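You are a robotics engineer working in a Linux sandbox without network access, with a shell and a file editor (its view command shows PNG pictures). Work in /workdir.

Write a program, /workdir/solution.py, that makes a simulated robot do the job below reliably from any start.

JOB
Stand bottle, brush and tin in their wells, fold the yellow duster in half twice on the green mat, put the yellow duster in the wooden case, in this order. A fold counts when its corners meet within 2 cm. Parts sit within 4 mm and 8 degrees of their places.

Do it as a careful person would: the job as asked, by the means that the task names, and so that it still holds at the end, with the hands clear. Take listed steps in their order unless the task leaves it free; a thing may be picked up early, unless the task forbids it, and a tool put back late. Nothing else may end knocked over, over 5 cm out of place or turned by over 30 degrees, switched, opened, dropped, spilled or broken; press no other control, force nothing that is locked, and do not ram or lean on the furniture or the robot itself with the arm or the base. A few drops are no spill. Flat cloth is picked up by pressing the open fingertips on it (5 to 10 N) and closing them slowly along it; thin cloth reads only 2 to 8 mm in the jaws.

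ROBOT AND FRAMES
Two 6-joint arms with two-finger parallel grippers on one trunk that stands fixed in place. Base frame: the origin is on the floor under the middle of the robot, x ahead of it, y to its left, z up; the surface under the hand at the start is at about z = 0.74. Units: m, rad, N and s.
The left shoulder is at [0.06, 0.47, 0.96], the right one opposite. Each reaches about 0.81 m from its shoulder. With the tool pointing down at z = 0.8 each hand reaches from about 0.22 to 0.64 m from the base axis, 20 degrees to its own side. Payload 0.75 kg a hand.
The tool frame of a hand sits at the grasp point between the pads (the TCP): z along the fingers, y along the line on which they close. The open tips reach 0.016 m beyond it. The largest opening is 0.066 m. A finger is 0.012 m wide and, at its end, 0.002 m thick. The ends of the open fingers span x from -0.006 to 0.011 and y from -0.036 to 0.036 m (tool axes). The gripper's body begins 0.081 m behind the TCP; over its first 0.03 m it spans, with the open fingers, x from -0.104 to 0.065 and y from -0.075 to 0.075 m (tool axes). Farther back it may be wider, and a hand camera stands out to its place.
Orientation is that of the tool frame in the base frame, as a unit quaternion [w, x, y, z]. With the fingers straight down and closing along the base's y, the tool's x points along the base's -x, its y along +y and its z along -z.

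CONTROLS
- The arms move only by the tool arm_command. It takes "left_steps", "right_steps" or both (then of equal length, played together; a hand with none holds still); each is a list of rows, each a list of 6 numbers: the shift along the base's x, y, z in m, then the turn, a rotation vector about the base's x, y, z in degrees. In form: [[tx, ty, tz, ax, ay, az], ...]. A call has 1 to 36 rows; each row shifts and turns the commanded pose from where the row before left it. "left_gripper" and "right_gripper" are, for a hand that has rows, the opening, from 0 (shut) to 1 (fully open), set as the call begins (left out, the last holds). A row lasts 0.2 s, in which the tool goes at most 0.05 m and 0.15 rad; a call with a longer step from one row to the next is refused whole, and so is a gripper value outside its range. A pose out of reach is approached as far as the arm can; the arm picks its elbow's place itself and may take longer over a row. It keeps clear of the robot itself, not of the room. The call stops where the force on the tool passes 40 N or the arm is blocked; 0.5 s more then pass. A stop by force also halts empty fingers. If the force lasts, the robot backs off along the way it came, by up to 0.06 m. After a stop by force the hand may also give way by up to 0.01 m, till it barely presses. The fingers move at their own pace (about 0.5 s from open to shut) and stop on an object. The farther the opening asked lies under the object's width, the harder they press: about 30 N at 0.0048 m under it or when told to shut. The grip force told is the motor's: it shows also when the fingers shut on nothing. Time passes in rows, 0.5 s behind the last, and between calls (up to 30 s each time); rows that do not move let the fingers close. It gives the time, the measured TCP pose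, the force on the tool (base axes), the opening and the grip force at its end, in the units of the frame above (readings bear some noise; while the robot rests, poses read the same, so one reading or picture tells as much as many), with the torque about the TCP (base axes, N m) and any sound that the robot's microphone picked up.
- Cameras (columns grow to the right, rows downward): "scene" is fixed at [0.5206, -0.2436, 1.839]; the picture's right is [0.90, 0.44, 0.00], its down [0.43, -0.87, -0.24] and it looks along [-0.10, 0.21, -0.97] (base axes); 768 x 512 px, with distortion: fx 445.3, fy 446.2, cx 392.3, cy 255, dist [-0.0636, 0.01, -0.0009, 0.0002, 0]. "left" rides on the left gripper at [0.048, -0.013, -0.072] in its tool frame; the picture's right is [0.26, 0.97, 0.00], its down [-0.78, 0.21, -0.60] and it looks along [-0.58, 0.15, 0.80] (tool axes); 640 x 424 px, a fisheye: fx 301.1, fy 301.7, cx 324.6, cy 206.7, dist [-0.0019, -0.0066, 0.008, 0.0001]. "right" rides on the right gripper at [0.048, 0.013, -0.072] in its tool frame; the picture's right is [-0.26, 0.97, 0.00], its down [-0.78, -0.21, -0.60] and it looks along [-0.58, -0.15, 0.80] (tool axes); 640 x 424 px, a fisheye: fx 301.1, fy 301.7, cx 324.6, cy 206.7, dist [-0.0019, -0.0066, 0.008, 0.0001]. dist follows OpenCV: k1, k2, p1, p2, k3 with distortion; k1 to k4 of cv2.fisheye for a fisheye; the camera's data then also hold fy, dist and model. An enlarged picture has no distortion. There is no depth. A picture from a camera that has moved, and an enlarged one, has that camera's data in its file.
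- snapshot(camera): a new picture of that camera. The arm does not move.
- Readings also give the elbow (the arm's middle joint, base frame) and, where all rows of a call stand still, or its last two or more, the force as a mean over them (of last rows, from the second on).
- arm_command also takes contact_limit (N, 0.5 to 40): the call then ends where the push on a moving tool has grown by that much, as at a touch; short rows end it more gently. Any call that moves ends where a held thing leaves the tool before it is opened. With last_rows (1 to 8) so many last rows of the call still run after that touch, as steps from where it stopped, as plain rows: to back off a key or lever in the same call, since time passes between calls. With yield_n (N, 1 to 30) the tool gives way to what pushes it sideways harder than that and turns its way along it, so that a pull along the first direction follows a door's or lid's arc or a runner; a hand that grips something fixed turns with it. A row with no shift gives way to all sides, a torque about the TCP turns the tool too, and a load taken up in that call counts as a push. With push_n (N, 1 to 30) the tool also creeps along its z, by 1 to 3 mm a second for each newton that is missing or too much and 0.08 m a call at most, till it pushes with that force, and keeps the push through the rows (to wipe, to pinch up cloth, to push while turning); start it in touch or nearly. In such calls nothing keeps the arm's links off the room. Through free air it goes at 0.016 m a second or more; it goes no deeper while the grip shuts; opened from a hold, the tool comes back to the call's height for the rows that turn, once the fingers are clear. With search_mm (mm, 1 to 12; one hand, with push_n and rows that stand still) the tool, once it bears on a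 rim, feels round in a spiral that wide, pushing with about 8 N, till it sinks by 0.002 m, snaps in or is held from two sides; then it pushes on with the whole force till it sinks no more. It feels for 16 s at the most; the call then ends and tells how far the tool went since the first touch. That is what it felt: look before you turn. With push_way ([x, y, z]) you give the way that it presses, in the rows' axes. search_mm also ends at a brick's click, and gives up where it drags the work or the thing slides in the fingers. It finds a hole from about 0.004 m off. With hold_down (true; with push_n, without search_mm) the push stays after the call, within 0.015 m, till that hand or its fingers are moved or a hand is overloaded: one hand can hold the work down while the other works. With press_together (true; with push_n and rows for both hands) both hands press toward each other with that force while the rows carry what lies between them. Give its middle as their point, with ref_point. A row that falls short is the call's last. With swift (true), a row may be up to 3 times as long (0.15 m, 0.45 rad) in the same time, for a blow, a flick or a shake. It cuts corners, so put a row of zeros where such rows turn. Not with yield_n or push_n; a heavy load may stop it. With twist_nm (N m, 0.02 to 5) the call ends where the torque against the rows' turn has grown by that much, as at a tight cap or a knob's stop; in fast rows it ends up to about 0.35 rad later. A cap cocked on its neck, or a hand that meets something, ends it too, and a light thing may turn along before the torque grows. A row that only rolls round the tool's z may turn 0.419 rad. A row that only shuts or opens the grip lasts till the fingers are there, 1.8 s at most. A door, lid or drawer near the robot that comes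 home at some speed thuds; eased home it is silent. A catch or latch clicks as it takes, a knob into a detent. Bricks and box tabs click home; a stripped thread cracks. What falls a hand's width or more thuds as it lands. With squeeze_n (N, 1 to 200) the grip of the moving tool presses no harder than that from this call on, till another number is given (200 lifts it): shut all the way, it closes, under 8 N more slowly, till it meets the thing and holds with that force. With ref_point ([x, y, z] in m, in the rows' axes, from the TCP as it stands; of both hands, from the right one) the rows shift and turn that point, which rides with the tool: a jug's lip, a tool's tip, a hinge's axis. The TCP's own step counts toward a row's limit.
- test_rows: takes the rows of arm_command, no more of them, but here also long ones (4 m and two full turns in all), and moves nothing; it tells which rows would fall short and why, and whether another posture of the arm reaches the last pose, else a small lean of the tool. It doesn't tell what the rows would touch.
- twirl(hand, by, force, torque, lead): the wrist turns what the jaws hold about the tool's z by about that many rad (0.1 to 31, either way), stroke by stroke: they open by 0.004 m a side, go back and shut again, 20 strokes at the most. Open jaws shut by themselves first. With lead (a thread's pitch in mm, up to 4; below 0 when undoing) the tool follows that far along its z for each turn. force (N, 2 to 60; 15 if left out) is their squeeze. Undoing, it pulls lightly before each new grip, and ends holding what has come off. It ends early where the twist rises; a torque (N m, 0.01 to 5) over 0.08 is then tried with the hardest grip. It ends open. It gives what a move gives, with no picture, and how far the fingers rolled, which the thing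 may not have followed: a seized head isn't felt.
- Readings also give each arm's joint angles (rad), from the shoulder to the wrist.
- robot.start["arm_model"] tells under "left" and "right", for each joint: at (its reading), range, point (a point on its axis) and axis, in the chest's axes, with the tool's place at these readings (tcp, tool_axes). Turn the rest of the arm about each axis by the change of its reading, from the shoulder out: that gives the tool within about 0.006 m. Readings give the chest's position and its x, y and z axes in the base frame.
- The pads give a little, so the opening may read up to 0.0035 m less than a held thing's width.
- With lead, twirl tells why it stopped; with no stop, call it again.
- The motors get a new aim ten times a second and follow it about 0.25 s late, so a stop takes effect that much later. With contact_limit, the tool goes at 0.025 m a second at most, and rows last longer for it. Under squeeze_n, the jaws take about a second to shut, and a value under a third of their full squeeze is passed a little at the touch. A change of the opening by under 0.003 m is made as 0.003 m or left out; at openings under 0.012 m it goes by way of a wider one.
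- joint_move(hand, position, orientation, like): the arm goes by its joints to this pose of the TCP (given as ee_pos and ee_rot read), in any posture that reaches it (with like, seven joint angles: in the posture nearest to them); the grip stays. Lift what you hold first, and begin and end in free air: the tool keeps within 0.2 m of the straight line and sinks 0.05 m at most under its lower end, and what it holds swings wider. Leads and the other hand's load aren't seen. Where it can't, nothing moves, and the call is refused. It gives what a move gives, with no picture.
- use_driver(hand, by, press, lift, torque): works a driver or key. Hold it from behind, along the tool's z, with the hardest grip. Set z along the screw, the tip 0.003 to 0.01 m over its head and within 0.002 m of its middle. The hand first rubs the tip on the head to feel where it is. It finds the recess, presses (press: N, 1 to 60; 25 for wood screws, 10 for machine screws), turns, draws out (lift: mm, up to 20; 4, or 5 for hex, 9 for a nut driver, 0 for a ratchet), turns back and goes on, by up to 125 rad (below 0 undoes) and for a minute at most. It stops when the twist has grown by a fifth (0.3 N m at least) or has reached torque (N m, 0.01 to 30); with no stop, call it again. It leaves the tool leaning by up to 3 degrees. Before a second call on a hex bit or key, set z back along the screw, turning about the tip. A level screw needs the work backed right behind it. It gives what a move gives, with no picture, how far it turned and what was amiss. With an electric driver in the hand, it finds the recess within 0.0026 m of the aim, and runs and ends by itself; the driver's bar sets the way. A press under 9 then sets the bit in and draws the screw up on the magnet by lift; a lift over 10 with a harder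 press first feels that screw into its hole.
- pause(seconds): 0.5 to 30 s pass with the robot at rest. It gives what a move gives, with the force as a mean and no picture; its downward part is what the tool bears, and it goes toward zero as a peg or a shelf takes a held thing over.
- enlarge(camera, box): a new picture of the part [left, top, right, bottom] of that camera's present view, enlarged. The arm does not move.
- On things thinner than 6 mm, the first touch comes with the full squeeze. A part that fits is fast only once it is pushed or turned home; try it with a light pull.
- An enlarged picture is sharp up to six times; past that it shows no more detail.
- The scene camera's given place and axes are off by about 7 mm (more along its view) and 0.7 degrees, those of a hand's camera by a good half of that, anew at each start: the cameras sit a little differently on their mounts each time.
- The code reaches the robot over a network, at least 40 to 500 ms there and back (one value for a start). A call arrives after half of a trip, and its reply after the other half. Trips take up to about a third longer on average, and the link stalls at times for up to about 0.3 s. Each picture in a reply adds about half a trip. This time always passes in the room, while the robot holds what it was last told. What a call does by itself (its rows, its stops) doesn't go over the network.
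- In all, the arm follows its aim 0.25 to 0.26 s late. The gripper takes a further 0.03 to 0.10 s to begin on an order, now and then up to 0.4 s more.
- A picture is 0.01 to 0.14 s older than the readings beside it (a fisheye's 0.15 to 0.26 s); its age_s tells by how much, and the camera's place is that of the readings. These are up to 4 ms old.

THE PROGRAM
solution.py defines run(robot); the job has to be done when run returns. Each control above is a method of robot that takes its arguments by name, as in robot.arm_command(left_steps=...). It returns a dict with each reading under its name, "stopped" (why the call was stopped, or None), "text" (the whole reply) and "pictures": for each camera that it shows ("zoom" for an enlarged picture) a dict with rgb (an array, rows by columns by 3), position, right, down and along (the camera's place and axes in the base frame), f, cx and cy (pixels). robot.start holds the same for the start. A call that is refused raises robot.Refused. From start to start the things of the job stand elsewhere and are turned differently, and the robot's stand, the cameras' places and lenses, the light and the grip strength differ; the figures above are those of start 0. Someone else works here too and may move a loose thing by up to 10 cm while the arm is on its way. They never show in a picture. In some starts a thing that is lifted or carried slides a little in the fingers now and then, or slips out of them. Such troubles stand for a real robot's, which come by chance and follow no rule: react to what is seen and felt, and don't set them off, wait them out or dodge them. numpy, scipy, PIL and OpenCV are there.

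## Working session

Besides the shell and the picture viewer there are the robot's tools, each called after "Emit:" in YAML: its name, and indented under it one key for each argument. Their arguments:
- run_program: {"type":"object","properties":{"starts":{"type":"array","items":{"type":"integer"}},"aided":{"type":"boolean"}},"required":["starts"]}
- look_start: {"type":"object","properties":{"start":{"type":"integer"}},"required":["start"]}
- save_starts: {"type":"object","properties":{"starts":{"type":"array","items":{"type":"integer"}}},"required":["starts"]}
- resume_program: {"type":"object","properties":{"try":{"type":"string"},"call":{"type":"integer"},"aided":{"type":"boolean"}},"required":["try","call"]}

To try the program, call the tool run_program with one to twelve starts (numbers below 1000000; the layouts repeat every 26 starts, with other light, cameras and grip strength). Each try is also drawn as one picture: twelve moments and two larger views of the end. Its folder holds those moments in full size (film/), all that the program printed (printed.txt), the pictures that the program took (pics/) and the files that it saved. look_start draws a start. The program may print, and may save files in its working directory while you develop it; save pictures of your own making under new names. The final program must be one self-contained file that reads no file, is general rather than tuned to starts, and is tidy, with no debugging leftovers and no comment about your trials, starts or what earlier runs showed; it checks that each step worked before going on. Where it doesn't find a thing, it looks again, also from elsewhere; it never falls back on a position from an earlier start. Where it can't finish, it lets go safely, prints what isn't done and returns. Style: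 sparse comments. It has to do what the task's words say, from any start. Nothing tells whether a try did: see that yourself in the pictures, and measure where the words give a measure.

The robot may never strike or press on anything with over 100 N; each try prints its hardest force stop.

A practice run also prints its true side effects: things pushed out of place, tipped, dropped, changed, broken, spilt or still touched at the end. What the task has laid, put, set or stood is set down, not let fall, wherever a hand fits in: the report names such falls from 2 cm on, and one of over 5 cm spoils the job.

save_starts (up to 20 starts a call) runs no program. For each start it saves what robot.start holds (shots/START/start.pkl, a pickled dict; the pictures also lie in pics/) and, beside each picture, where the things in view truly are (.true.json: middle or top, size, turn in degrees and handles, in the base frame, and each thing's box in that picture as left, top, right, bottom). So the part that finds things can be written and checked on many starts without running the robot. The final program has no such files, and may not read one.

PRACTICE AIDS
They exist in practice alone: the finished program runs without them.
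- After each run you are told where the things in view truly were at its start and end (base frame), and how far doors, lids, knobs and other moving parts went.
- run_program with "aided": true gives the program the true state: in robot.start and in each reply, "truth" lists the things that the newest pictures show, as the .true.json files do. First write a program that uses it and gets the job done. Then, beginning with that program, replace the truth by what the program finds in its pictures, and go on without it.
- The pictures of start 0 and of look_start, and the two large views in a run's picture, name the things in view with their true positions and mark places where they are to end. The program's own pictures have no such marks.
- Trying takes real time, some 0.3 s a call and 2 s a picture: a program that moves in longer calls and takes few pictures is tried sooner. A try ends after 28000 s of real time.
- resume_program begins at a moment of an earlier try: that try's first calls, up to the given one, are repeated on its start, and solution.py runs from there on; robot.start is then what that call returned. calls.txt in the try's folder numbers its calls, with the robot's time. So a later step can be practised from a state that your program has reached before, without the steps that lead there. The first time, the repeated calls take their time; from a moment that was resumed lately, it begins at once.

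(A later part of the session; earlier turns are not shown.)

Emit:
run_program:
  starts: [0]
  aided: true

```text
start 0: the program ran to its end; ended at 12 s after 13 calls; force stops 0; side effects: none; picture: runs/003_start0/film.png
truly, at the start (base frame, m): fluid bottle middle [0.514, 0.292, 0.782], turned -84.0 degrees; record brush middle [0.303, 0.301, 0.759], turned 68.0 degrees; putty tin middle [0.591, 0.306, 0.757], turned -131.0 degrees; yellow duster middle [0.525, -0.204, 0.74], its own corners [[0.407, -0.043, 0.741], [0.382, -0.331, 0.741], [0.634, -0.359, 0.741], [0.659, -0.071, 0.743]], 100% lying open; green mat top [0.435, -0.03, 0.74], turned 90.0 degrees; wooden case top [0.496, 0.11, 0.745], turned -90.0 degrees; wooden case middle [0.525, 0.11, 0.755], turned -90.0 degrees
truly, at the end (base frame, m): fluid bottle middle [0.514, 0.292, 0.782], turned -84.0 degrees; record brush middle [0.303, 0.301, 0.759], turned 68.0 degrees; putty tin middle [0.591, 0.306, 0.757], turned -131.0 degrees; yellow duster middle [0.525, -0.204, 0.74], its own corners [[0.407, -0.043, 0.741], [0.382, -0.331, 0.741], [0.634, -0.359, 0.741], [0.659, -0.071, 0.743]], 100% lying open; green mat top [0.435, -0.03, 0.74], turned 90.0 degrees; wooden case top [0.496, 0.11, 0.745], turned -90.0 degrees; wooden case middle [0.525, 0.11, 0.755], turned -90.0 degrees
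ort by 0.033 m and 0.0 rad; no clear posture reaches the last pose from here; it does with the tool turned by [0.0, -0.524, 0.0] rad about the base axes)
{'stopped': None, 'text': 'left hand would fall short: row 1 (row 1: the arm is stretched; short by 0.033 m and 0.0 rad; no clear posture reaches the last pose from here; it does with the tool turned by [0.0, -0.524, 0.0] rad about the base axes)', 'left hand would fall short': 'row 1 (row 1: the arm is stretched; short by 0.033 m and 0.0 rad; no clear posture reaches the last pose from here; it does with the tool turned by [0.0, -0.524, 0.0] rad about the base axes)', 'truth': [{'name': 'fluid bottle', 'centre': [0.514, 0.292, 0.782], 'size': [0.032, 0.032, 0.084], 'yaw': -84.0, 'tilt': 0, 'foot_top_z': [0.74, 0.824]}, {'name': 'record brush', 'centre': [0.303, 0.301, 0.759], 'size': [0.08, 0.03, 0.038], 'yaw': 68.0, 'tilt': 0, 'foot_top_z': [0.74, 0.778]}, {'name': 'putty tin', 'centre': [0.591, 0.306, 0.757], 'size': [0.04, 0.04, 0.034], 'yaw': -131.0, 'tilt': 0, 'foot_top_z': [0.74, 0.774]}, {'name': 'yellow duster', 'centre': [0.525, -0.204, 0.74], 'corners': [[0.382, -0.331, 0.741], [0.634, -0.359, 0.741], [0.659, -0.071, 0.743], [0.407, -0.043, 0.741]], 'top_z': 0.743, 'own_corners': [[0.407, -0.043, 0.741], [0.382, -0.331, 0.741], [0.634, -0.359, 0.741], [0.659, -0.071, 0.743]], 'lies_open': 1.0}, {'name': 'green mat', 'top': [0.435, -0.03, 0.74], 'size': [0.7, 0.53], 'yaw': 90.0}, {'name': 'wooden case', 'top': [0.496, 0.11, 0.745], 'size': [0.196, 0.188], 'yaw': -90.0}, {'name': 'wooden case', 'centre': [0.525, 0.11, 0.755], 'size': [0.21, 0.26, 0.03], 'yaw': -90.0, 'tilt': 0, 'foot_top_z': [0.74, 0.77]}], 'pictures': {}}
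t: 12.1
left_ee_pos: [0.4488, 0.2303, 0.9737]
left_ee_rot: [0.337, 0.003, 0.941, 0.005]
left_force: [1.9, -1.9, 1.9]
left_mean force: [1.4, -2.42, 1.31]
left_wrist_torque: [0.13, 0.02, 0.07]
left_grip_width: 0.066
left_grip_force: 0.0
left_joint angles: [0.744, 0.082, 0.0, 1.923, -0.709, 0.731, 1.178]
left_elbow: [0.122, 0.4131, 1.2537]
right_ee_pos: [0.3446, -0.0817, 1.0038]
right_ee_rot: [-0.004, -0.001, 1.0, -0.006]
right_force: [-2.7, -3.0, -2.2]
right_mean force: [-2.41, -3.13, -1.51]
right_wrist_torque: [0.09, -0.05, -0.01]
right_grip_width: 0.066
right_grip_force: 0.1
right_joint angles: [0.939, 0.452, 0.0, 1.121, 0.0, 1.585, 0.935]
right_elbow: [0.1691, -0.3208, 1.204]
chest position: [0.0, 0.0001, 0.9599]
chest axes: [[1.0, 0.0, 0.0], [0.0, 1.0, 0.0], [0.0, 0.0, 1.0]]
```

```bash
cd /workdir; ls -R runs/003_start0 | head -70; cat runs/003_start0/calls.txt; grep -v -E "^right_|chest|elbow|truth" runs/003_start0/printed.txt | cut -c1-700 | head -80
```

```text
runs/003_start0:
calls.txt
film
film.png
pics
printed.txt
solution.py

runs/003_start0/film:
00_0s.png
01_0s.png
02_5s.png
03_5s.png
04_5s.png
05_5s.png
06_12s.png
07_12s.png
08_12s.png
09_12s.png
10_12s.png
11_12s.png

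runs/003_start0/pics:
000_left.json
000_left.png
000_right.json
000_right.png
000_scene.json
000_scene.png
001_zoom.json
001_zoom.png
002_zoom.json
002_zoom.png
003_zoom.json
003_zoom.png
004_zoom.json
004_zoom.png
005_zoom.json
005_zoom.png
006_zoom.json
006_zoom.png
012_left.json
012_left.png
1 0.2 s enlarge
2 0.6 s enlarge
3 1.0 s enlarge
4 1.4 s enlarge
5 1.9 s enlarge
6 2.4 s enlarge
7 4.3 s arm_command
8 5.5 s arm_command
9 6.7 s arm_command
10 9.6 s arm_command
11 9.9 s snapshot
12 10.3 s test_rows
13 12.1 s pause
[{'name': 'fluid bottle', 'centre': [0.514, 0.292, 0.782], 'size': [0.032, 0.032, 0.084], 'yaw': -84.0, 'tilt': 0, 'foot_top_z': [0.74, 0.824]}, {'name': 'record brush', 'centre': [0.303, 0.301, 0.759], 'size': [0.08, 0.03, 0.038], 'yaw': 68.0, 'tilt': 0, 'foot_top_z': [0.74, 0.778]}, {'name': 'putty tin', 'centre': [0.591, 0.306, 0.757], 'size': [0.04, 0.04, 0.034], 'yaw': -131.0, 'tilt': 0, 'foot_top_z': [0.74, 0.774]}, {'name': 'yellow duster', 'centre': [0.525, -0.204, 0.74], 'corners': [[0.382, -0.331, 0.741], [0.634, -0.359, 0.741], [0.659, -0.071, 0.743], [0.407, -0.043, 0.741]], 'top_z': 0.743, 'own_corners': [[0.407, -0.043, 0.741], [0.382, -0.331, 0.741], [0.634, -0.359, 0.741], [0
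['Refused', 'start']
3.92 times; it has an f, cx and cy of its own
{'position': array([ 0.5206, -0.2436,  1.839 ]), 'right': array([0.8981, 0.4397, 0.    ]), 'down': array([ 0.4273, -0.8729, -0.2356]), 'along': array([-0.1036,  0.2116, -0.9719]), 'f': 1743.8, 'cx': 106.8, 'cy': 334.5, 'age_s': 0.103, 'rgb': (512, 768, 3)}
{'position': array([ 0.5206, -0.2436,  1.839 ]), 'right': array([0.8981, 0.4397, 0.    ]), 'down': array([ 0.4273, -0.8729, -0.2356]), 'along': array([-0.1036,  0.2116, -0.9719]), 'f': 4501.4, 'cx': -661.4, 'cy': 1068.2, 'age_s': 0.111, 'rgb': (512, 768, 3)}
{'position': array([0.303 , 0.2162, 1.1469]), 'right': array([-0.2541,  0.9671,  0.01  ]), 'down': array([0.7808, 0.199 , 0.5922]), 'along': array([ 0.5707,  0.1583, -0.8057]), 'f': 1699.3, 'cx': 169.9, 'cy': 330.1, 'age_s': 0.165, 'rgb': (640, 640, 3)}
t: 4.3
left_ee_pos: [0.3496, 0.2301, 0.9806]
left_ee_rot: [0.002, 0.001, 1.0, 0.0]
left_force: [1.3, -0.5, 3.1]
left_wrist_torque: [0.08, 0.18, 0.02]
left_grip_width: 0.066
left_grip_force: 0.0
left_joint angles: [0.693, 0.084, 0.0, 1.735, -0.002, 1.319, 0.691]
left joints allow a turn about the tool's z of: [3.665, -2.269]
t: 5.5
left_ee_pos: [0.3492, 0.23, 0.9796]
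left_ee_rot: [0.002, 0.001, 1.0, 0.0]
left_force: [1.2, -0.7, 2.7]
left_mean force: [0.66, 0.03, 3.33]
left_wrist_torque: [0.1, 0.2, -0.02]
left_grip_width: 0.066
left_grip_force: 0.1
left_joint angles: [0.693, 0.086, 0.0, 1.737, -0.002, 1.318, 0.691]
left joints allow a turn about the tool's z of: [3.665, -2.269]
t: 6.7
left_ee_pos: [0.3491, 0.23, 0.9793]
left_ee_rot: [0.002, 0.001, 1.0, 0.0]
left_force: [0.4, -1.1, 2.9]
left_mean force: [0.8, -0.12, 2.86]
left_wrist_torque: [0.12, 0.15, 0.0]
left_grip_width: 0.066
left_grip_force: 0.1
left_joint angles: [0.693, 0.086, 0.0, 1.738, -0.002, 1.318, 0.691]
left joints allow a turn about the tool's z of: [3.665, -2.269]
t: 9.6
left_ee_pos: [0.4494, 0.2306, 0.9747]
left_ee_rot: [0.338, 0.002, 0.941, 0.006]
left_force: [2.1, -2.4, 2.8]
left_wrist_torque: [0.11, 0.07, 0.13]
left_grip_width: 0.066
left_grip_force: 0.0
left_joint angles: [0.744, 0.082, 0.0, 1.92, -0.709, 0.737, 1.178]
left joints allow a turn about the tool's z of: [4.189, -1.745]
taken
left hand would fall short: row 1 (row 1: the arm is stretched; short by 0.033 m and 0.0 rad; no clear posture reaches the last pose from here; it does with the tool turned by [0.0, -0.524, 0.0] rad about the base axes)
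t: 12.1
left_ee_pos: [0.4488, 0.2303, 0.9737]
left_ee_rot: [0.337, 0.003, 0.941, 0.005]
left_force: [1.9, -1.9, 1.9]
left_mean force: [1.4, -2.42, 1.31]
left_wrist_torque: [0.13, 0.02, 0.07]
left_grip_width: 0.066
left_grip_force: 0.0
left_joint angles: [0.744, 0.082, 0.0, 1.923, -0.709, 0.731, 1.178]
```

```bash
cd /workdir; cat > mont.py <<'EOF'
import sys
from PIL import Image, ImageDraw
def mont(out, files, cols=3, w=512):
    ims=[Image.open(f).convert('RGB') for f in files]
    ims=[im.resize((w,int(im.height*w/im.width)),Image.LANCZOS) for im in ims]
    rows=[ims[i:i+cols] for i in range(0,len(ims),cols)]
    H=sum(max(im.height for im in r) for r in rows)
    W=Image.new('RGB',(w*cols,H)); y=0; k=0
    for r in rows:
        for i,im in enumerate(r):
            ImageDraw.Draw(im).text((4,4),files[k].split('/')[-1],fill=(255,0,255)); k+=1
            W.paste(im,(i*w,y))
        y+=max(im.height for im in r)
    W.save(out)
if __name__=='__main__':
    mont(sys.argv[1],sys.argv[4:],int(sys.argv[2]),int(sys.argv[3]))
EOF
python3 mont.py v/a.png 3 560 runs/003_start0/pics/00[1-6]_zoom.png
```

```text
(no output)
```

View /workdir/v/a.png

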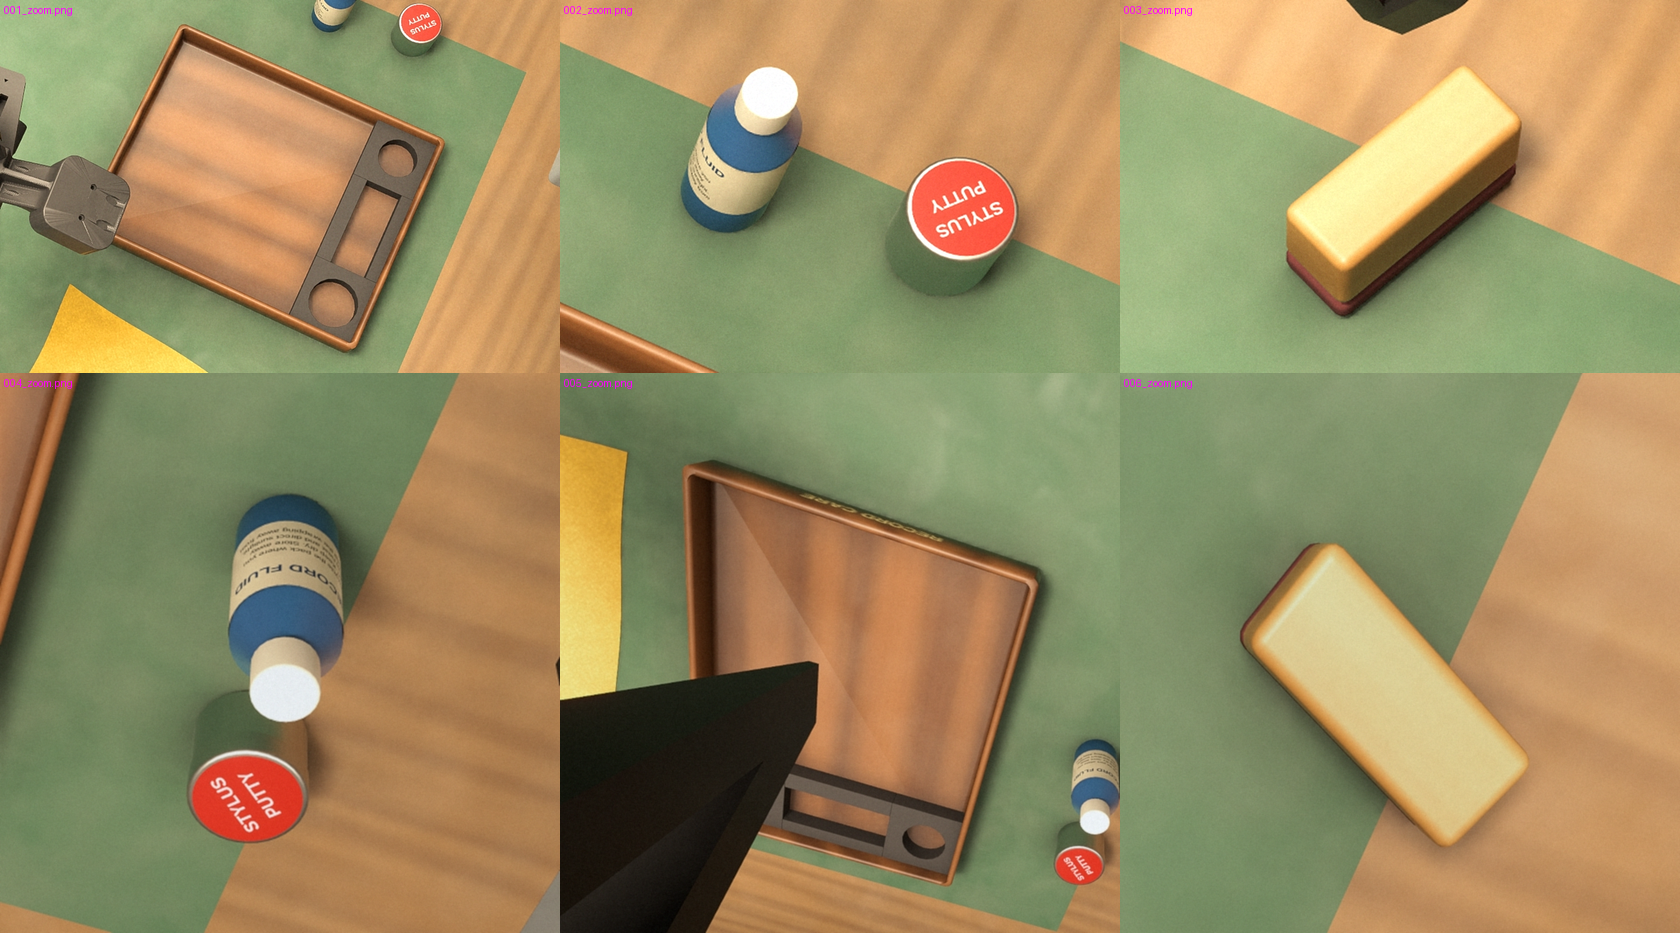

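```bash
cd /workdir; cat > lib0.py <<'EOF'
import numpy as np, cv2, pickle, json
from scipy.spatial.transform import Rotation as Rot
def quat_R(q): return Rot.from_quat([q[1],q[2],q[3],q[0]]).as_matrix()
def Rz(a): return Rot.from_rotvec([0,0,a]).as_matrix()
def Ry(a): return Rot.from_rotvec([0,a,0]).as_matrix()
def Rx(a): return Rot.from_rotvec([a,0,0]).as_matrix()
DOWN=np.diag([-1.,1,-1])
def tool(yaw,tilt,roll=0.): return Rz(np.radians(yaw))@Ry(-np.radians(tilt))@DOWN@Rz(np.radians(roll))
class Cam:
    def __init__(s,p):
        s.p=np.array(p['position'],float); R=np.array([p['right'],p['down'],p['along']],float).T
        u,_,v=np.linalg.svd(R); s.R=u@v
        s.f=p['f']; s.fy=p.get('fy',p['f']); s.cx=p['cx']; s.cy=p['cy']; s.model=p.get('model'); s.dist=np.array(p.get('dist',[0]*5),float); s.rgb=p.get('rgb')
    def proj(s,P):
        c=(np.asarray(P,float)-s.p)@s.R
        x,y,z=c[...,0],c[...,1],c[...,2]
        if s.model=='fisheye':
            r=np.hypot(x,y)+1e-12; t=np.arctan2(r,z); k=s.dist; td=t*(1+k[0]*t**2+k[1]*t**4+k[2]*t**6+k[3]*t**8); x,y=x/r*td,y/r*td
        else:
            x,y=x/z,y/z
            if s.model:
                k1,k2,p1,p2,k3=s.dist; r2=x*x+y*y; g=1+k1*r2+k2*r2**2+k3*r2**3
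                x,y=x*g+2*p1*x*y+p2*(r2+2*x*x),y*g+p1*(r2+2*y*y)+2*p2*x*y
        return np.stack([s.f*x+s.cx,s.fy*y+s.cy],-1)
    def ray(s,uv):
        uv=np.asarray(uv,float); K=np.array([[s.f,0,s.cx],[0,s.fy,s.cy],[0,0,1]]); q=uv.reshape(-1,1,2)
        n=cv2.fisheye.undistortPoints(q,K,s.dist[:4]) if s.model=='fisheye' else cv2.undistortPoints(q,K,s.dist)
        d=np.c_[n.reshape(-1,2),np.ones(len(q))]@s.R.T
        return (d/np.linalg.norm(d,axis=1,keepdims=True)).reshape(uv.shape[:-1]+(3,))
    def hit(s,uv,z):
        d=s.ray(uv); return s.p+d*((z-s.p[2])/d[...,2])[...,None]
    def box(s,P,m=0):
        uv=s.proj(P); h,w=s.rgb.shape[:2]
        a=np.maximum(uv.min(0)-m,0); b=np.minimum(uv.max(0)+m,[w,h])
        return [int(a[0]),int(a[1]),int(b[0]),int(b[1])]
def load(path):
    p=json.load(open(path+'.json')); p['rgb']=cv2.imread(path+'.png')[...,::-1].copy(); return Cam(p)
class Bot:
    def __init__(s,robot):
        s.robot=robot; s.r=robot.start; s.cmd={h:s.pose(h) for h in('left','right')}
    def pose(s,h): return np.array(s.r[h+'_ee_pos']),quat_R(s.r[h+'_ee_rot'])
    def go(s,h,p=None,R=None,step=0.04,turn=0.13,rest=0,grip=None,**kw):
        p0,R0=s.cmd[h]; p=p0 if p is None else np.array(p,float); R=R0 if R is None else R
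        w=Rot.from_matrix(R@R0.T).as_rotvec(); n=max(1,int(np.ceil(max(np.linalg.norm(p-p0)/step,np.linalg.norm(w)/turn))))
        rows=[[float(v) for v in np.r_[(p-p0)/n,np.degrees(w)/n]]]*n+[[0]*6]*rest
        if grip is not None: kw[h+'_gripper']=grip
        while rows:
            s.r=s.robot.arm_command(**{h+'_steps':rows[:36]},**kw); rows=rows[36:]
            if s.r['stopped']: print('STOP',s.r['stopped']); s.cmd[h]=s.pose(h); return s.r
        s.cmd[h]=(p,R); return s.r
    def show(s,h,tag=''):
        p,R=s.pose(h); pc,Rc=s.cmd[h]
        print(tag,h,'t',s.r['t'],'p',p,'err mm',np.round((p-pc)*1e3,1),'deg',np.round(np.degrees(Rot.from_matrix(R@Rc.T).as_rotvec()),1),'F',s.r[h+'_force'],'w',s.r[h+'_grip_width'],'q',s.r[h+'_joint angles'])
def cube(c,r):
    return np.array(c)+np.array([[a,b,d] for a in(-1,1) for b in(-1,1) for d in(-1,1)])*r
EOF
cat > solution.py <<'EOF'
import sys; sys.path.insert(0,'/workdir')
from lib0 import *
def run(robot):
    b=Bot(robot); sc=Cam(robot.start['pictures']['scene'])
    def zs(c,r): return robot.enlarge(camera='scene',box=sc.box(cube(c,r)))
    b.go('right',[0.35,-0.35,1.0])
    b.go('left',[0.35,0.45,1.0])
    zs([0.525,0.11,0.755],[0.14,0.11,0.02])
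    zs([0.62,0.11,0.755],[0.04,0.11,0.02])
    b.go('left',[0.35,0.11,0.95])
    b.go('left',[0.55,0.11,0.9],tool(-36,30),rest=2); b.show('left')
    robot.snapshot(camera='left')
    robot.enlarge(camera='left',box=[160,50,480,370])
    zs([0.5,0.15,0.95],[0.1,0.1,0.1])
    b.go('left',[0.55,0.11,0.9],tool(-36,80),rest=2); b.show('left')
    zs([0.5,0.15,0.9],[0.08,0.08,0.05])
    b.go('left',[0.55,0.11,0.9],tool(-36,80,90),rest=2); b.show('left')
    zs([0.5,0.15,0.9],[0.08,0.08,0.05])
    b.go('left',[0.55,0.11,0.9],tool(-36,80,170),rest=2); b.show('left')
    zs([0.5,0.15,0.9],[0.08,0.08,0.05])
    b.go('left',[0.55,0.11,0.9],tool(-36,80,0),rest=2); b.show('left')
    b.go('left',[0.44,0.11,0.85],tool(0,0),grip=0); b.show('left')
    robot.snapshot(camera='left')
    b.go('left',[0.44,0.11,0.775],step=0.02,rest=2); b.show('left')
    robot.snapshot(camera='left')
    for x in (0.41,0.40,0.39,0.38):
        b.go('left',[x,0.11,0.775],step=0.005,rest=2); b.show('left')
        if abs(b.r['left_force'][0])>20: break
    r=robot.snapshot(camera='scene'); print(r['truth'])
    b.go('left',[0.43,0.11,0.775],step=0.01); b.go('left',[0.43,0.11,0.9])
EOF
```

```text
(no output)
```

Emit:
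run_program:
  starts: [16]
  aided: true

```text
start 16: the program ran to its end; ended at 39 s after 27 calls; force stops 0; side effects: none; picture: runs/004_start16/film.png
truly, at the start (base frame, m): fluid bottle middle [0.301, 0.289, 0.782], turned -12.0 degrees; record brush middle [0.623, 0.305, 0.759], turned -163.0 degrees; putty tin middle [0.323, 0.181, 0.757], turned 95.0 degrees; yellow duster middle [0.532, -0.204, 0.74], its own corners [[0.409, -0.048, 0.741], [0.394, -0.337, 0.741], [0.647, -0.355, 0.741], [0.662, -0.067, 0.743]], 100% lying open; green mat top [0.435, -0.03, 0.74], turned 90.0 degrees; wooden case top [0.496, 0.11, 0.745], turned -90.0 degrees; wooden case middle [0.525, 0.11, 0.755], turned -90.0 degrees
truly, at the end (base frame, m): fluid bottle middle [0.301, 0.289, 0.782], turned -12.0 degrees; record brush middle [0.623, 0.305, 0.759], turned -163.0 degrees; putty tin middle [0.323, 0.181, 0.757], turned 95.0 degrees; yellow duster middle [0.532, -0.204, 0.74], its own corners [[0.409, -0.048, 0.741], [0.394, -0.337, 0.741], [0.647, -0.355, 0.741], [0.662, -0.067, 0.743]], 100% lying open; green mat top [0.435, -0.03, 0.74], turned 90.0 degrees; wooden case top [0.464, 0.11, 0.745], turned -89.0 degrees; wooden case middle [0.493, 0.11, 0.755], turned -89.0 degrees; scrap tray middle [0.49, -0.5, 0.752], turned -90.0 degrees; switch spacer middle [0.475, -0.668, 0.807], turned -90.0 degrees; switch spacer middle [0.475, -0.668, 0.783], turned -90.0 degrees; green wafer middle [0.475, -0.7, 0.795], turned -90.0 degrees; selector base middle [0.475, -0.7, 0.8], turned -90.0 degrees; switch spacer middle [0.475, -0.732, 0.807], turned -90.0 degrees
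deg [ 1.9 27.5  0.9] F [17.1, -9.1, -1.1] w 0.0 q [0.675, 1.07, 0.0, 0.885, 0.271, 1.592, 0.641]
 left t 32.7 p [0.4011 0.1197 0.7627] err mm [  1.1   9.7 -12.3] deg [ 2.1 27.7  0.8] F [16.4, -8.8, -2.4] w 0.0 q [0.689, 1.033, 0.0, 0.96, 0.272, 1.555, 0.641]
 left t 34.2 p [0.3923 0.1198 0.7628] err mm [  2.3   9.8 -12.2] deg [ 2.1 27.5  0.8] F [15.2, -6.9, -0.9] w 0.0 q [0.698, 1.002, 0.0, 1.023, 0.276, 1.52, 0.641]
 left t 35.8 p [0.3825 0.1204 0.7628] err mm [  2.5  10.4 -12.2] deg [ 2.1 27.5  0.7] F [15.3, -7.6, -1.7] w 0.0 q [0.71, 0.974, 0.0, 1.08, 0.281, 1.489, 0.641]
[{'name': 'fluid bottle', 'centre': [0.301, 0.289, 0.782], 'size': [0.032, 0.032, 0.084], 'yaw': -12.0, 'tilt': 0, 'foot_top_z': [0.74, 0.824]}, {'name': 'record brush', 'centre': [0.623, 0.305, 0.759], 'size': [0.08, 0.03, 0.038], 'yaw': -163.0, 'tilt': 0, 'foot_top_z': [0.74, 0.778]}, {'name': 'putty tin', 'centre': [0.323, 0.181, 0.757], 'size': [0.04, 0.04, 0.034], 'yaw': 95.0, 'tilt': 0, 'foot_top_z': [0.74, 0.774]}, {'name': 'yellow duster', 'centre': [0.532, -0.204, 0.74], 'corners': [[0.394, -0.337, 0.741], [0.647, -0.355, 0.741], [0.662, -0.067, 0.743], [0.409, -0.048, 0.741]], 'top_z': 0.743, 'own_corners': [[0.409, -0.048, 0.741], [0.394, -0.337, 0.741], [0.647, -0.355, 0.741], [0.662, -0.067, 0.743]], 'lies_open': 1.0}, {'name': 'green mat', 'top': [0.435, -0.03, 0.74], 'size': [0.7, 0.53], 'yaw': 90.0}, {'name': 'wooden case', 'top': [0.464, 0.11, 0.745], 'size': [0.196, 0.188], 'yaw': -89.0}, {'name': 'wooden case', 'centre': [0.493, 0.11, 0.755], 'size': [0.21, 0.26, 0.03], 'yaw': -89.0, 'tilt': 0, 'foot_top_z': [0.74, 0.77]}, {'name': 'scrap tray', 'centre': [0.49, -0.5, 0.752], 'size': [0.13, 0.15, 0.025], 'yaw': -90.0, 'tilt': 0, 'foot_top_z': [0.74, 0.765]}, {'name': 'switch spacer',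 'centre': [0.475, -0.668, 0.807], 'size': [0.012, 0.012, 0.018], 'yaw': -90.0, 'tilt': 0, 'foot_top_z': [0.798, 0.816]}, {'name': 'switch spacer', 'centre': [0.475, -0.668, 0.783], 'size': [0.012, 0.012, 0.018], 'yaw': -90.0, 'tilt': 0, 'foot_top_z': [0.774, 0.792]}, {'name': 'green wafer', 'centre': [0.475, -0.7, 0.795], 'size': [0.08, 0.05, 0.006], 'yaw': -90.0, 'tilt': 0, 'foot_top_z': [0.792, 0.798]}, {'name': 'selector base', 'centre': [0.475, -0.7, 0.8], 'size': [0.15, 0.11, 0.121], 'yaw': -90.0, 'tilt': 0, 'foot_top_z': [0.74, 0.861]}, {'name': 'switch spacer', 'centre': [0.475, -0.732, 0.807], 'size': [0.012, 0.012, 0.018], 'yaw': -90.0, 'tilt': 0, 'foot_top_z': [0.798, 0.816]}]
```

```bash
cd /workdir; cut -c1-220 runs/004_start16/printed.txt | head -8; ls runs/004_start16/pics/*.png | tr '\n' ' '; python3 mont.py v/a.png 3 560 $(ls runs/004_start16/pics/*.png | tail -n +4 | head -9)
```

```text
 left t 9.1 p [0.5448 0.1124 0.8968] err mm [-5.2  2.4 -3.2] deg [1.2 0.4 0.2] F [-8.8, 4.8, -0.1] w 0.0659 q [0.642, 0.618, 0.0, 1.288, -0.031, 0.73, 0.031]
 left t 11.0 p [0.5469 0.1114 0.8778] err mm [ -3.1   1.4 -22.2] deg [17.5 23.6  0.6] F [8.0, -6.5, -4.4] w 0.0659 q [0.642, 0.559, 0.0, 1.649, -0.408, 0.059, 0.415]
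 left t 14.9 p [0.5514 0.1111 0.9021] err mm [1.4 1.1 2.1] deg [ 3.6 -3.  26.4] F [0.2, -1.4, 0.6] w 0.0659 q [0.838, 0.696, 0.0, 1.696, -2.203, 0.887, 0.901]
 left t 18.1 p [0.5495 0.1084 0.901 ] err mm [-0.5 -1.6  1. ] deg [-14.3 -21.    3.8] F [1.6, -2.3, 1.7] w 0.0659 q [0.67, 0.869, 0.0, 1.751, -3.035, 1.325, 0.122]
 left t 24.0 p [0.5448 0.1118 0.8762] err mm [ -5.2   1.8 -23.8] deg [17.7 23.2  1. ] F [4.9, -4.6, -4.7] w 0.0659 q [0.649, 0.557, 0.0, 1.662, -0.775, 0.054, 0.785]
 left t 26.9 p [0.4381 0.1108 0.8487] err mm [-1.9  0.8 -1.3] deg [ 1.4 26.7 -0.5] F [-13.7, 10.8, -0.5] w 0.0 q [0.661, 1.089, 0.0, 0.545, 0.272, 1.89, 0.689]
 left t 28.8 p [0.437  0.1101 0.7787] err mm [-3.   0.1  3.7] deg [ 0.9 26.9 -0.2] F [2.1, -1.9, 2.6] w 0.0 q [0.661, 1.169, 0.0, 0.623, 0.271, 1.735, 0.648]
 left t 31.3 p [0.4123 0.1197 0.7629] err mm [  2.3   9.7 -12.1] deg [ 1.9 27.5  0.9] F [17.1, -9.1, -1.1] w 0.0 q [0.675, 1.07, 0.0, 0.885, 0.271, 1.592, 0.641]
runs/004_start16/pics/000_left.png runs/004_start16/pics/000_right.png runs/004_start16/pics/000_scene.png runs/004_start16/pics/003_zoom.png runs/004_start16/pics/004_zoom.png runs/004_start16/pics/008_left.png runs/004_start16/pics/009_zoom.png runs/004_start16/pics/010_zoom.png runs/004_start16/pics/012_zoom.png runs/004_start16/pics/015_zoom.png runs/004_start16/pics/017_zoom.png runs/004_start16/pics/021_left.png runs/004_start16/pics/023_left.png runs/004_start16/pics/029_scene.png 
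```

View /workdir/v/a.png

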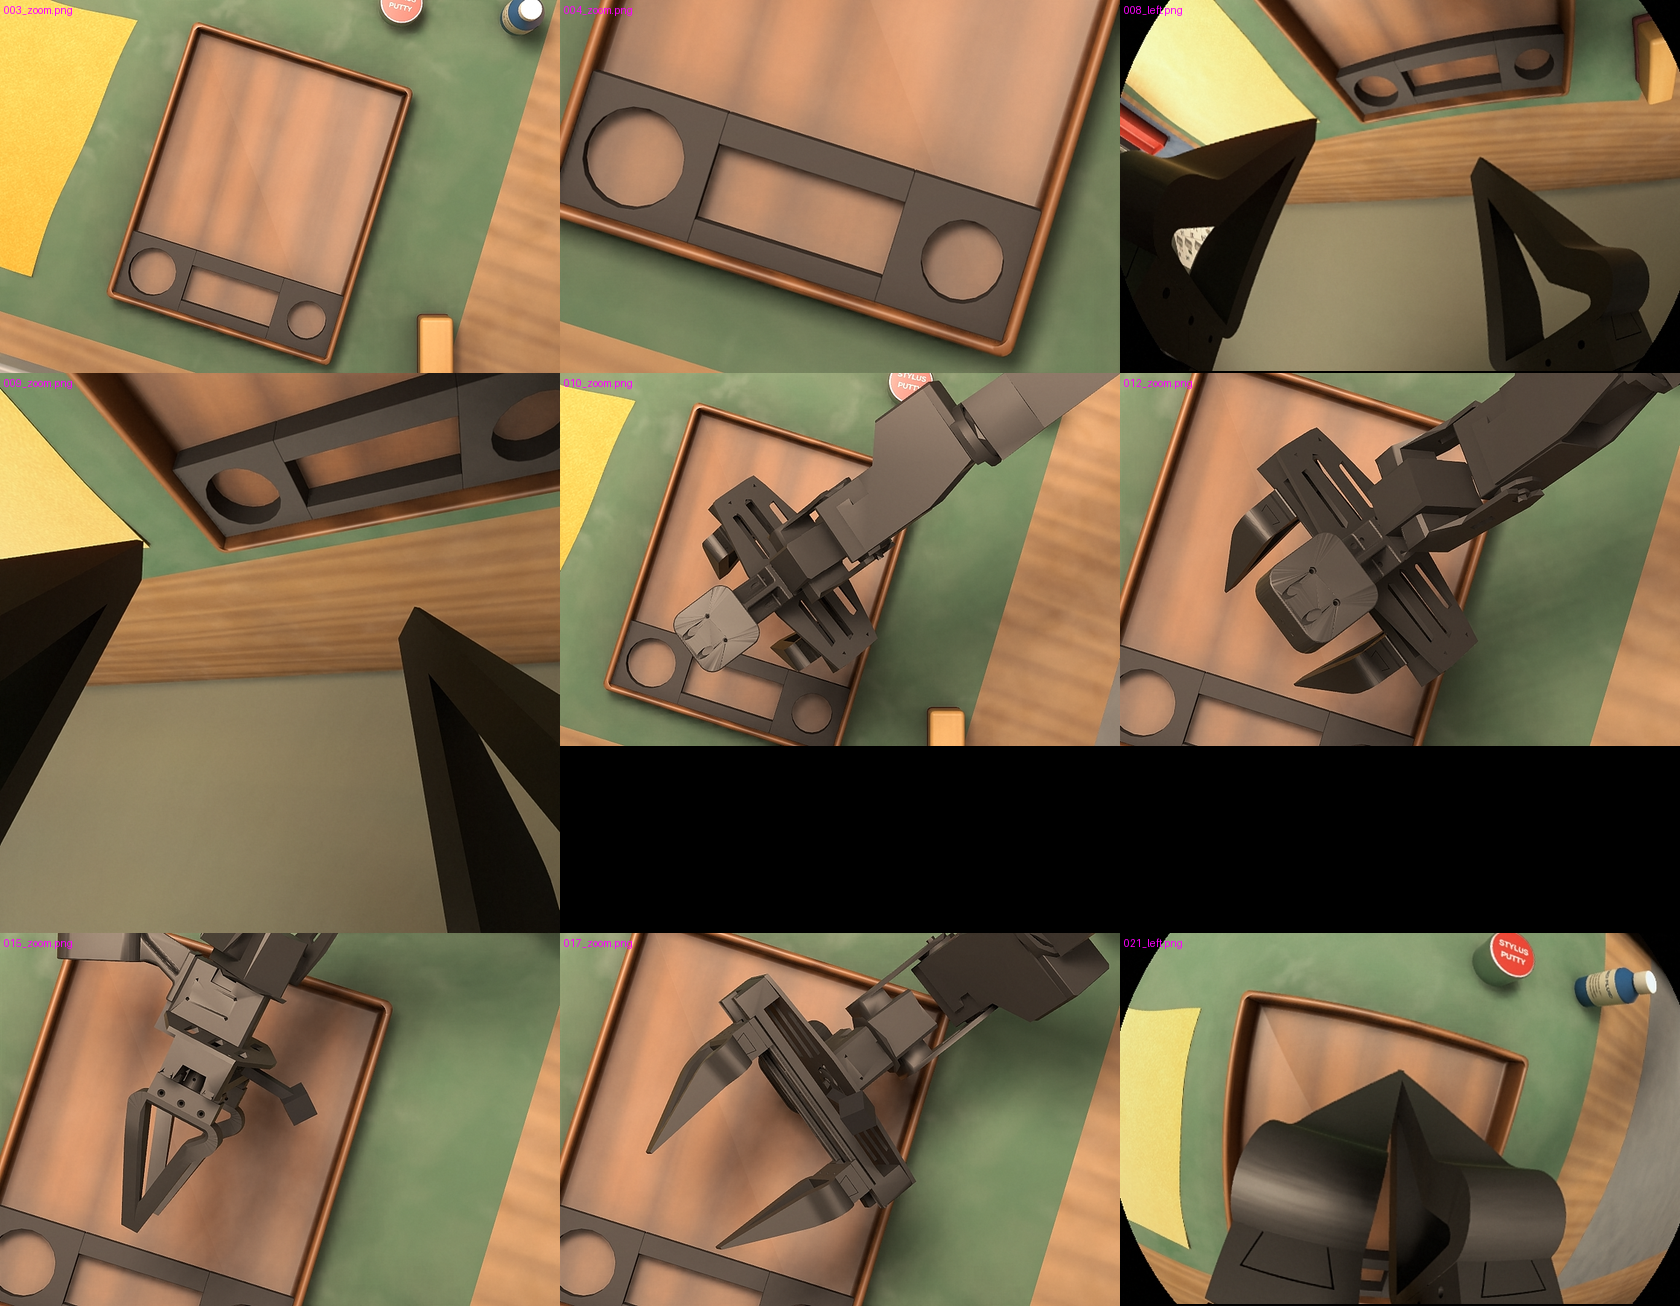

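```bash
cd /workdir; cat > t1.py <<'EOF'
from lib0 import *
def rect(cam,x0,x1,y0,y1,z,res):
    xs=np.arange(x1,x0,-res); ys=np.arange(y1,y0,-res)
    X,Y=np.meshgrid(xs,ys,indexing='ij'); uv=cam.proj(np.stack([X,Y,0*X+z],-1)).astype(np.float32)
    return cv2.remap(cam.rgb,uv[...,0],uv[...,1],cv2.INTER_CUBIC)
if __name__=='__main__':
    c=load('runs/004_start16/pics/004_zoom')
    im=rect(c,0.57,0.68,-0.02,0.24,0.761,0.0002)
    for i in range(0,im.shape[1],50): cv2.line(im,(i,0),(i,8),(255,255,255),1)
    for i in range(0,im.shape[0],50): cv2.line(im,(0,i),(8,i),(255,255,255),1)
    cv2.imwrite('v/a.png',im[...,::-1]); print(c.p)
EOF
python3 t1.py
```

```text
[0.5009 0.1416 2.0266]
```

View /workdir/v/a.png

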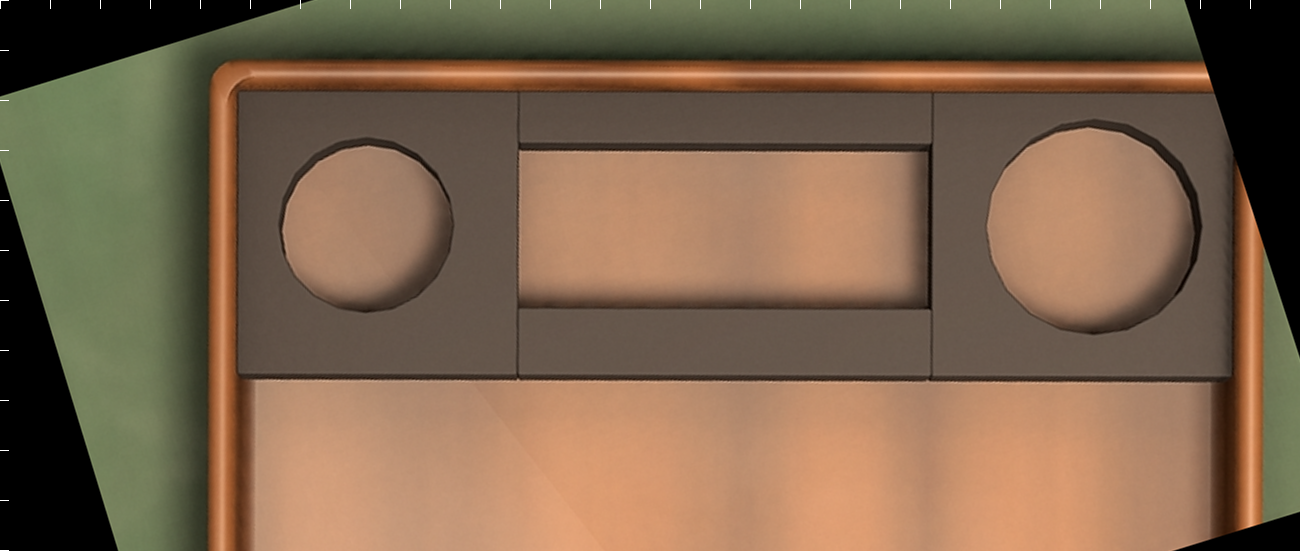

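```bash
cd /workdir; cat > kin.py <<'EOF'
from lib0 import *
SH={'left':np.array([0.06,0.47,0.96]),'right':np.array([0.06,-0.47,0.96])}
L1=np.hypot(0.3,0.06); B1=np.arctan2(0.06,0.3); L2=0.3; L3=0.1997
# q: waist (about +z), shoulder, elbow, forearm roll, wrist pitch, wrist roll
def fk(h,q):
    R=Rz(q[0]); p=SH[h]+R@Ry(q[1])@[0.06,0,0.3]
    R=R@Ry(q[1]+q[2]); p=p+R@[0,0,L2]
    R=R@Rz(q[3])@Ry(q[4])@Rz(q[5])
    return p+R[:,2]*L3,R
def ik(h,p,R):
    w=p-R[:,2]*L3-SH[h]; a=np.arctan2(w[1],w[0]); r=np.hypot(w[0],w[1]); d=np.hypot(r,w[2])
    if d>=L1+L2: return None
    e=np.arccos((d*d-L1*L1-L2*L2)/(2*L1*L2)); q1=np.arctan2(r,w[2])-np.arctan2(L2*np.sin(e),L1+L2*np.cos(e))-B1; q2=e+B1
    M=(Rz(a)@Ry(q1+q2)).T@R
    return np.array([a,q1,q2,np.arctan2(M[1,2],M[0,2]),np.arccos(np.clip(M[2,2],-1,1)),np.arctan2(M[2,1],-M[2,0])])
def qread(h,r):
    q=np.array(r[h+'_joint angles'])[[0,1,3,4,5,6]]
    return q*([-1,1,1,-1,1,-1] if h=='left' else [1,1,1,1,1,1])
if __name__=='__main__':
    for s in (0,2,6):
        d=pickle.load(open(f'shots/{s}/start.pkl','rb'))
        for h in SH:
            q=qread(h,d); p,R=fk(h,q); pm,Rm=np.array(d[h+'_ee_pos']),quat_R(d[h+'_ee_rot'])
            print(np.round((p-pm)*1e3,1),np.round(np.degrees(Rot.from_matrix(R@Rm.T).as_rotvec()),2),np.round(ik(h,pm,Rm)-q,3))
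    print(fk('left',np.array([-0.744,0.082,1.92,0.709,0.737,-1.178])), quat_R([0.338, 0.002, 0.941, 0.006]))
EOF
python3 kin.py
cat > solution.py <<'EOF'
import sys; sys.path.insert(0,'/workdir')
from kin import *
def run(robot):
    b=Bot(robot); sc=Cam(robot.start['pictures']['scene']); log=[]
    tr=[t for t in robot.start['truth'] if t['name']=='wooden case' and 'top' in t][0]
    C=np.array(tr['top'])+[0.029,0,0]
    def keep(tag,h,pic=None):
        log.append(dict(tag=tag,h=h,cmd=b.cmd[h],r={k:v for k,v in b.r.items() if k not in('pictures',)},pic=pic))
    def zs(c,r): return robot.enlarge(camera='scene',box=sc.box(cube(c,r)))['pictures']['zoom']
    b.go('right',[0.35,-0.4,1.0]); b.go('left',[0.35,0.5,1.0])
    keep('scene','left',zs(C,[0.14,0.11,0.02])); keep('scene','left',zs(C+[0.097,0,0],[0.04,0.11,0.02]))
    keep('scene','left',robot.snapshot(camera='scene')['pictures']['scene'])
    rng=np.random.default_rng(1)
    for h in ('left','right'):
        n=0
        while n<16:
            yaw=rng.uniform(-80,80); tilt=rng.uniform(-5,45); z=rng.uniform(0.86,1.0)
            R=tool(yaw,tilt,rng.uniform(-30,30)); al=R@[-0.58,0.15 if h=='left' else -0.15,0.8]
            if al[2]>-0.3: continue
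            tg=C+rng.uniform(-1,1,3)*[0.08,0.08,0]
            al[2]-=0.3
            cam=tg+al*(z+0.06-0.75)/al[2]; p=cam-R@[0.048,0,-0.072]
            q=ik(h,p,R)
            if q is None or q[2]<0.5 or q[4]<0.45 or p[0]<0.25 or p[2]<0.86: continue
            p0,R0=b.cmd[h]; w=Rot.from_matrix(R@R0.T).as_rotvec()
            qs=[ik(h,p0+(p-p0)*t,Rot.from_rotvec(w*t).as_matrix()@R0) for t in np.linspace(0,1,12)]
            if any(x is None or x[4]<0.4 for x in qs): continue
            b.go(h,p,R,rest=2); n+=1
            keep('cal',h,robot.snapshot(camera=h)['pictures'][h])
        b.go(h,[0.35,0.4 if h=='left' else -0.4,1.0],tool(0,0))
    h='left'; b.go(h,[0.6,0.15,0.9],tool(-30,30),rest=2); keep('step',h)
    for ax in (2,1,0):
        for sg,n in ((-1,8),(1,12),(-1,4)):
            for i in range(n):
                p=b.cmd[h][0].copy(); p[ax]+=sg*0.002; b.go(h,p); keep('step',h)
    for i in range(4):
        b.r=robot.pause(seconds=2); keep('pause',h)
    pickle.dump(log,open('cal_%d.pkl'%int(sc.p[0]*1e4),'wb'))
EOF
```

```text
[ 0.2 -0.7 -0.4] [-0.12  0.2   0.  ] [-0.001 -0.003  0.002  0.004 -0.001 -0.001]
[0.4 0.4 0.3] [ 0.07 -0.    0.11] [ 0.    -0.001  0.003 -0.001 -0.001  0.002]
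[0.2 0.4 0.5] [ 0.03  0.04 -0.04] [ 0.001 -0.001  0.003 -0.001 -0.002  0.   ]
[-0.1  0.4 -0.6] [0.06 0.11 0.03] [ 0.    -0.001 -0.001 -0.002  0.001  0.   ]
[ 0.6  0.  -0.3] [-0.14  0.03 -0.03] [ 0.    -0.003  0.003  0.002 -0.002 -0.001]
[ 0.1  0.5 -0.2] [ 0.   -0.07  0.11] [-0.001 -0.001  0.001  0.001  0.001  0.001]
(array([0.44929559, 0.23043608, 0.97433722]), array([[-7.72988539e-01,  3.47708843e-04,  6.34419891e-01],
       [ 9.27936376e-03,  9.99899073e-01,  1.07581244e-02],
       [-6.34352120e-01,  1.42029198e-02, -7.72913750e-01]])) [[-7.71450291e-01 -2.92068636e-04  6.36289528e-01]
 [ 7.82183813e-03  9.99919981e-01  9.94233645e-03]
 [-6.36241517e-01  1.26469720e-02 -7.71386276e-01]]
```

Emit:
run_program:
  starts: [16,3]
  aided: true

```text
start 16: the program ran to its end; ended at 155 s after 148 calls; force stops 0; side effects: none; picture: runs/005_start16/film.png
truly, at the start (base frame, m): fluid bottle middle [0.301, 0.289, 0.782], turned -12.0 degrees; record brush middle [0.623, 0.305, 0.759], turned -163.0 degrees; putty tin middle [0.323, 0.181, 0.757], turned 95.0 degrees; yellow duster middle [0.532, -0.204, 0.74], its own corners [[0.409, -0.048, 0.741], [0.394, -0.337, 0.741], [0.647, -0.355, 0.741], [0.662, -0.067, 0.743]], 100% lying open; green mat top [0.435, -0.03, 0.74], turned 90.0 degrees; wooden case top [0.496, 0.11, 0.745], turned -90.0 degrees; wooden case middle [0.525, 0.11, 0.755], turned -90.0 degrees
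truly, at the end (base frame, m): fluid bottle middle [0.301, 0.289, 0.782], turned -12.0 degrees; record brush middle [0.623, 0.305, 0.759], turned -163.0 degrees; putty tin middle [0.323, 0.181, 0.757], turned 95.0 degrees; yellow duster middle [0.532, -0.204, 0.74], its own corners [[0.409, -0.048, 0.741], [0.394, -0.337, 0.741], [0.647, -0.355, 0.741], [0.662, -0.067, 0.743]], 100% lying open; green mat top [0.435, -0.03, 0.74], turned 90.0 degrees; wooden case top [0.496, 0.11, 0.745], turned -90.0 degrees; wooden case middle [0.525, 0.11, 0.755], turned -90.0 degrees; scrap tray middle [0.49, -0.5, 0.752], turned -90.0 degrees; switch spacer middle [0.475, -0.668, 0.783], turned -90.0 degrees; green wafer middle [0.475, -0.7, 0.795], turned -90.0 degrees; switch spacer middle [0.475, -0.732, 0.807], turned -90.0 degrees; selector base middle [0.475, -0.7, 0.8], turned -90.0 degrees

start 3: the program ran to its end; ended at 180 s after 148 calls; force stops 0; side effects: none; picture: runs/005_start3/film.png
truly, at the start (base frame, m): fluid bottle middle [0.598, 0.371, 0.782], turned 158.0 degrees; record brush middle [0.685, 0.352, 0.759], turned 141.0 degrees; putty tin middle [0.308, 0.308, 0.757], turned 151.0 degrees; yellow duster middle [0.498, -0.175, 0.74], its own corners [[0.372, -0.02, 0.741], [0.362, -0.309, 0.741], [0.615, -0.323, 0.741], [0.625, -0.035, 0.743]], 100% lying open; green mat top [0.435, 0.02, 0.74], turned 90.0 degrees; wooden case top [0.496, 0.16, 0.745], turned -90.0 degrees
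truly, at the end (base frame, m): fluid bottle middle [0.598, 0.371, 0.782], turned 158.0 degrees; record brush middle [0.685, 0.352, 0.759], turned 141.0 degrees; putty tin middle [0.308, 0.308, 0.757], turned 151.0 degrees; yellow duster middle [0.498, -0.175, 0.74], its own corners [[0.372, -0.02, 0.741], [0.362, -0.309, 0.741], [0.615, -0.323, 0.741], [0.625, -0.035, 0.743]], 100% lying open; green mat top [0.435, 0.02, 0.74], turned 90.0 degrees; wooden case top [0.496, 0.16, 0.745], turned -90.0 degrees; wooden case middle [0.525, 0.16, 0.755], turned -90.0 degrees; scrap tray middle [0.49, -0.45, 0.752], turned -90.0 degrees; switch spacer middle [0.475, -0.618, 0.807], turned -90.0 degrees; switch spacer middle [0.475, -0.618, 0.783], turned -90.0 degrees; green wafer middle [0.475, -0.65, 0.795], turned -90.0 degrees; selector base middle [0.475, -0.65, 0.8], turned -90.0 degrees
```

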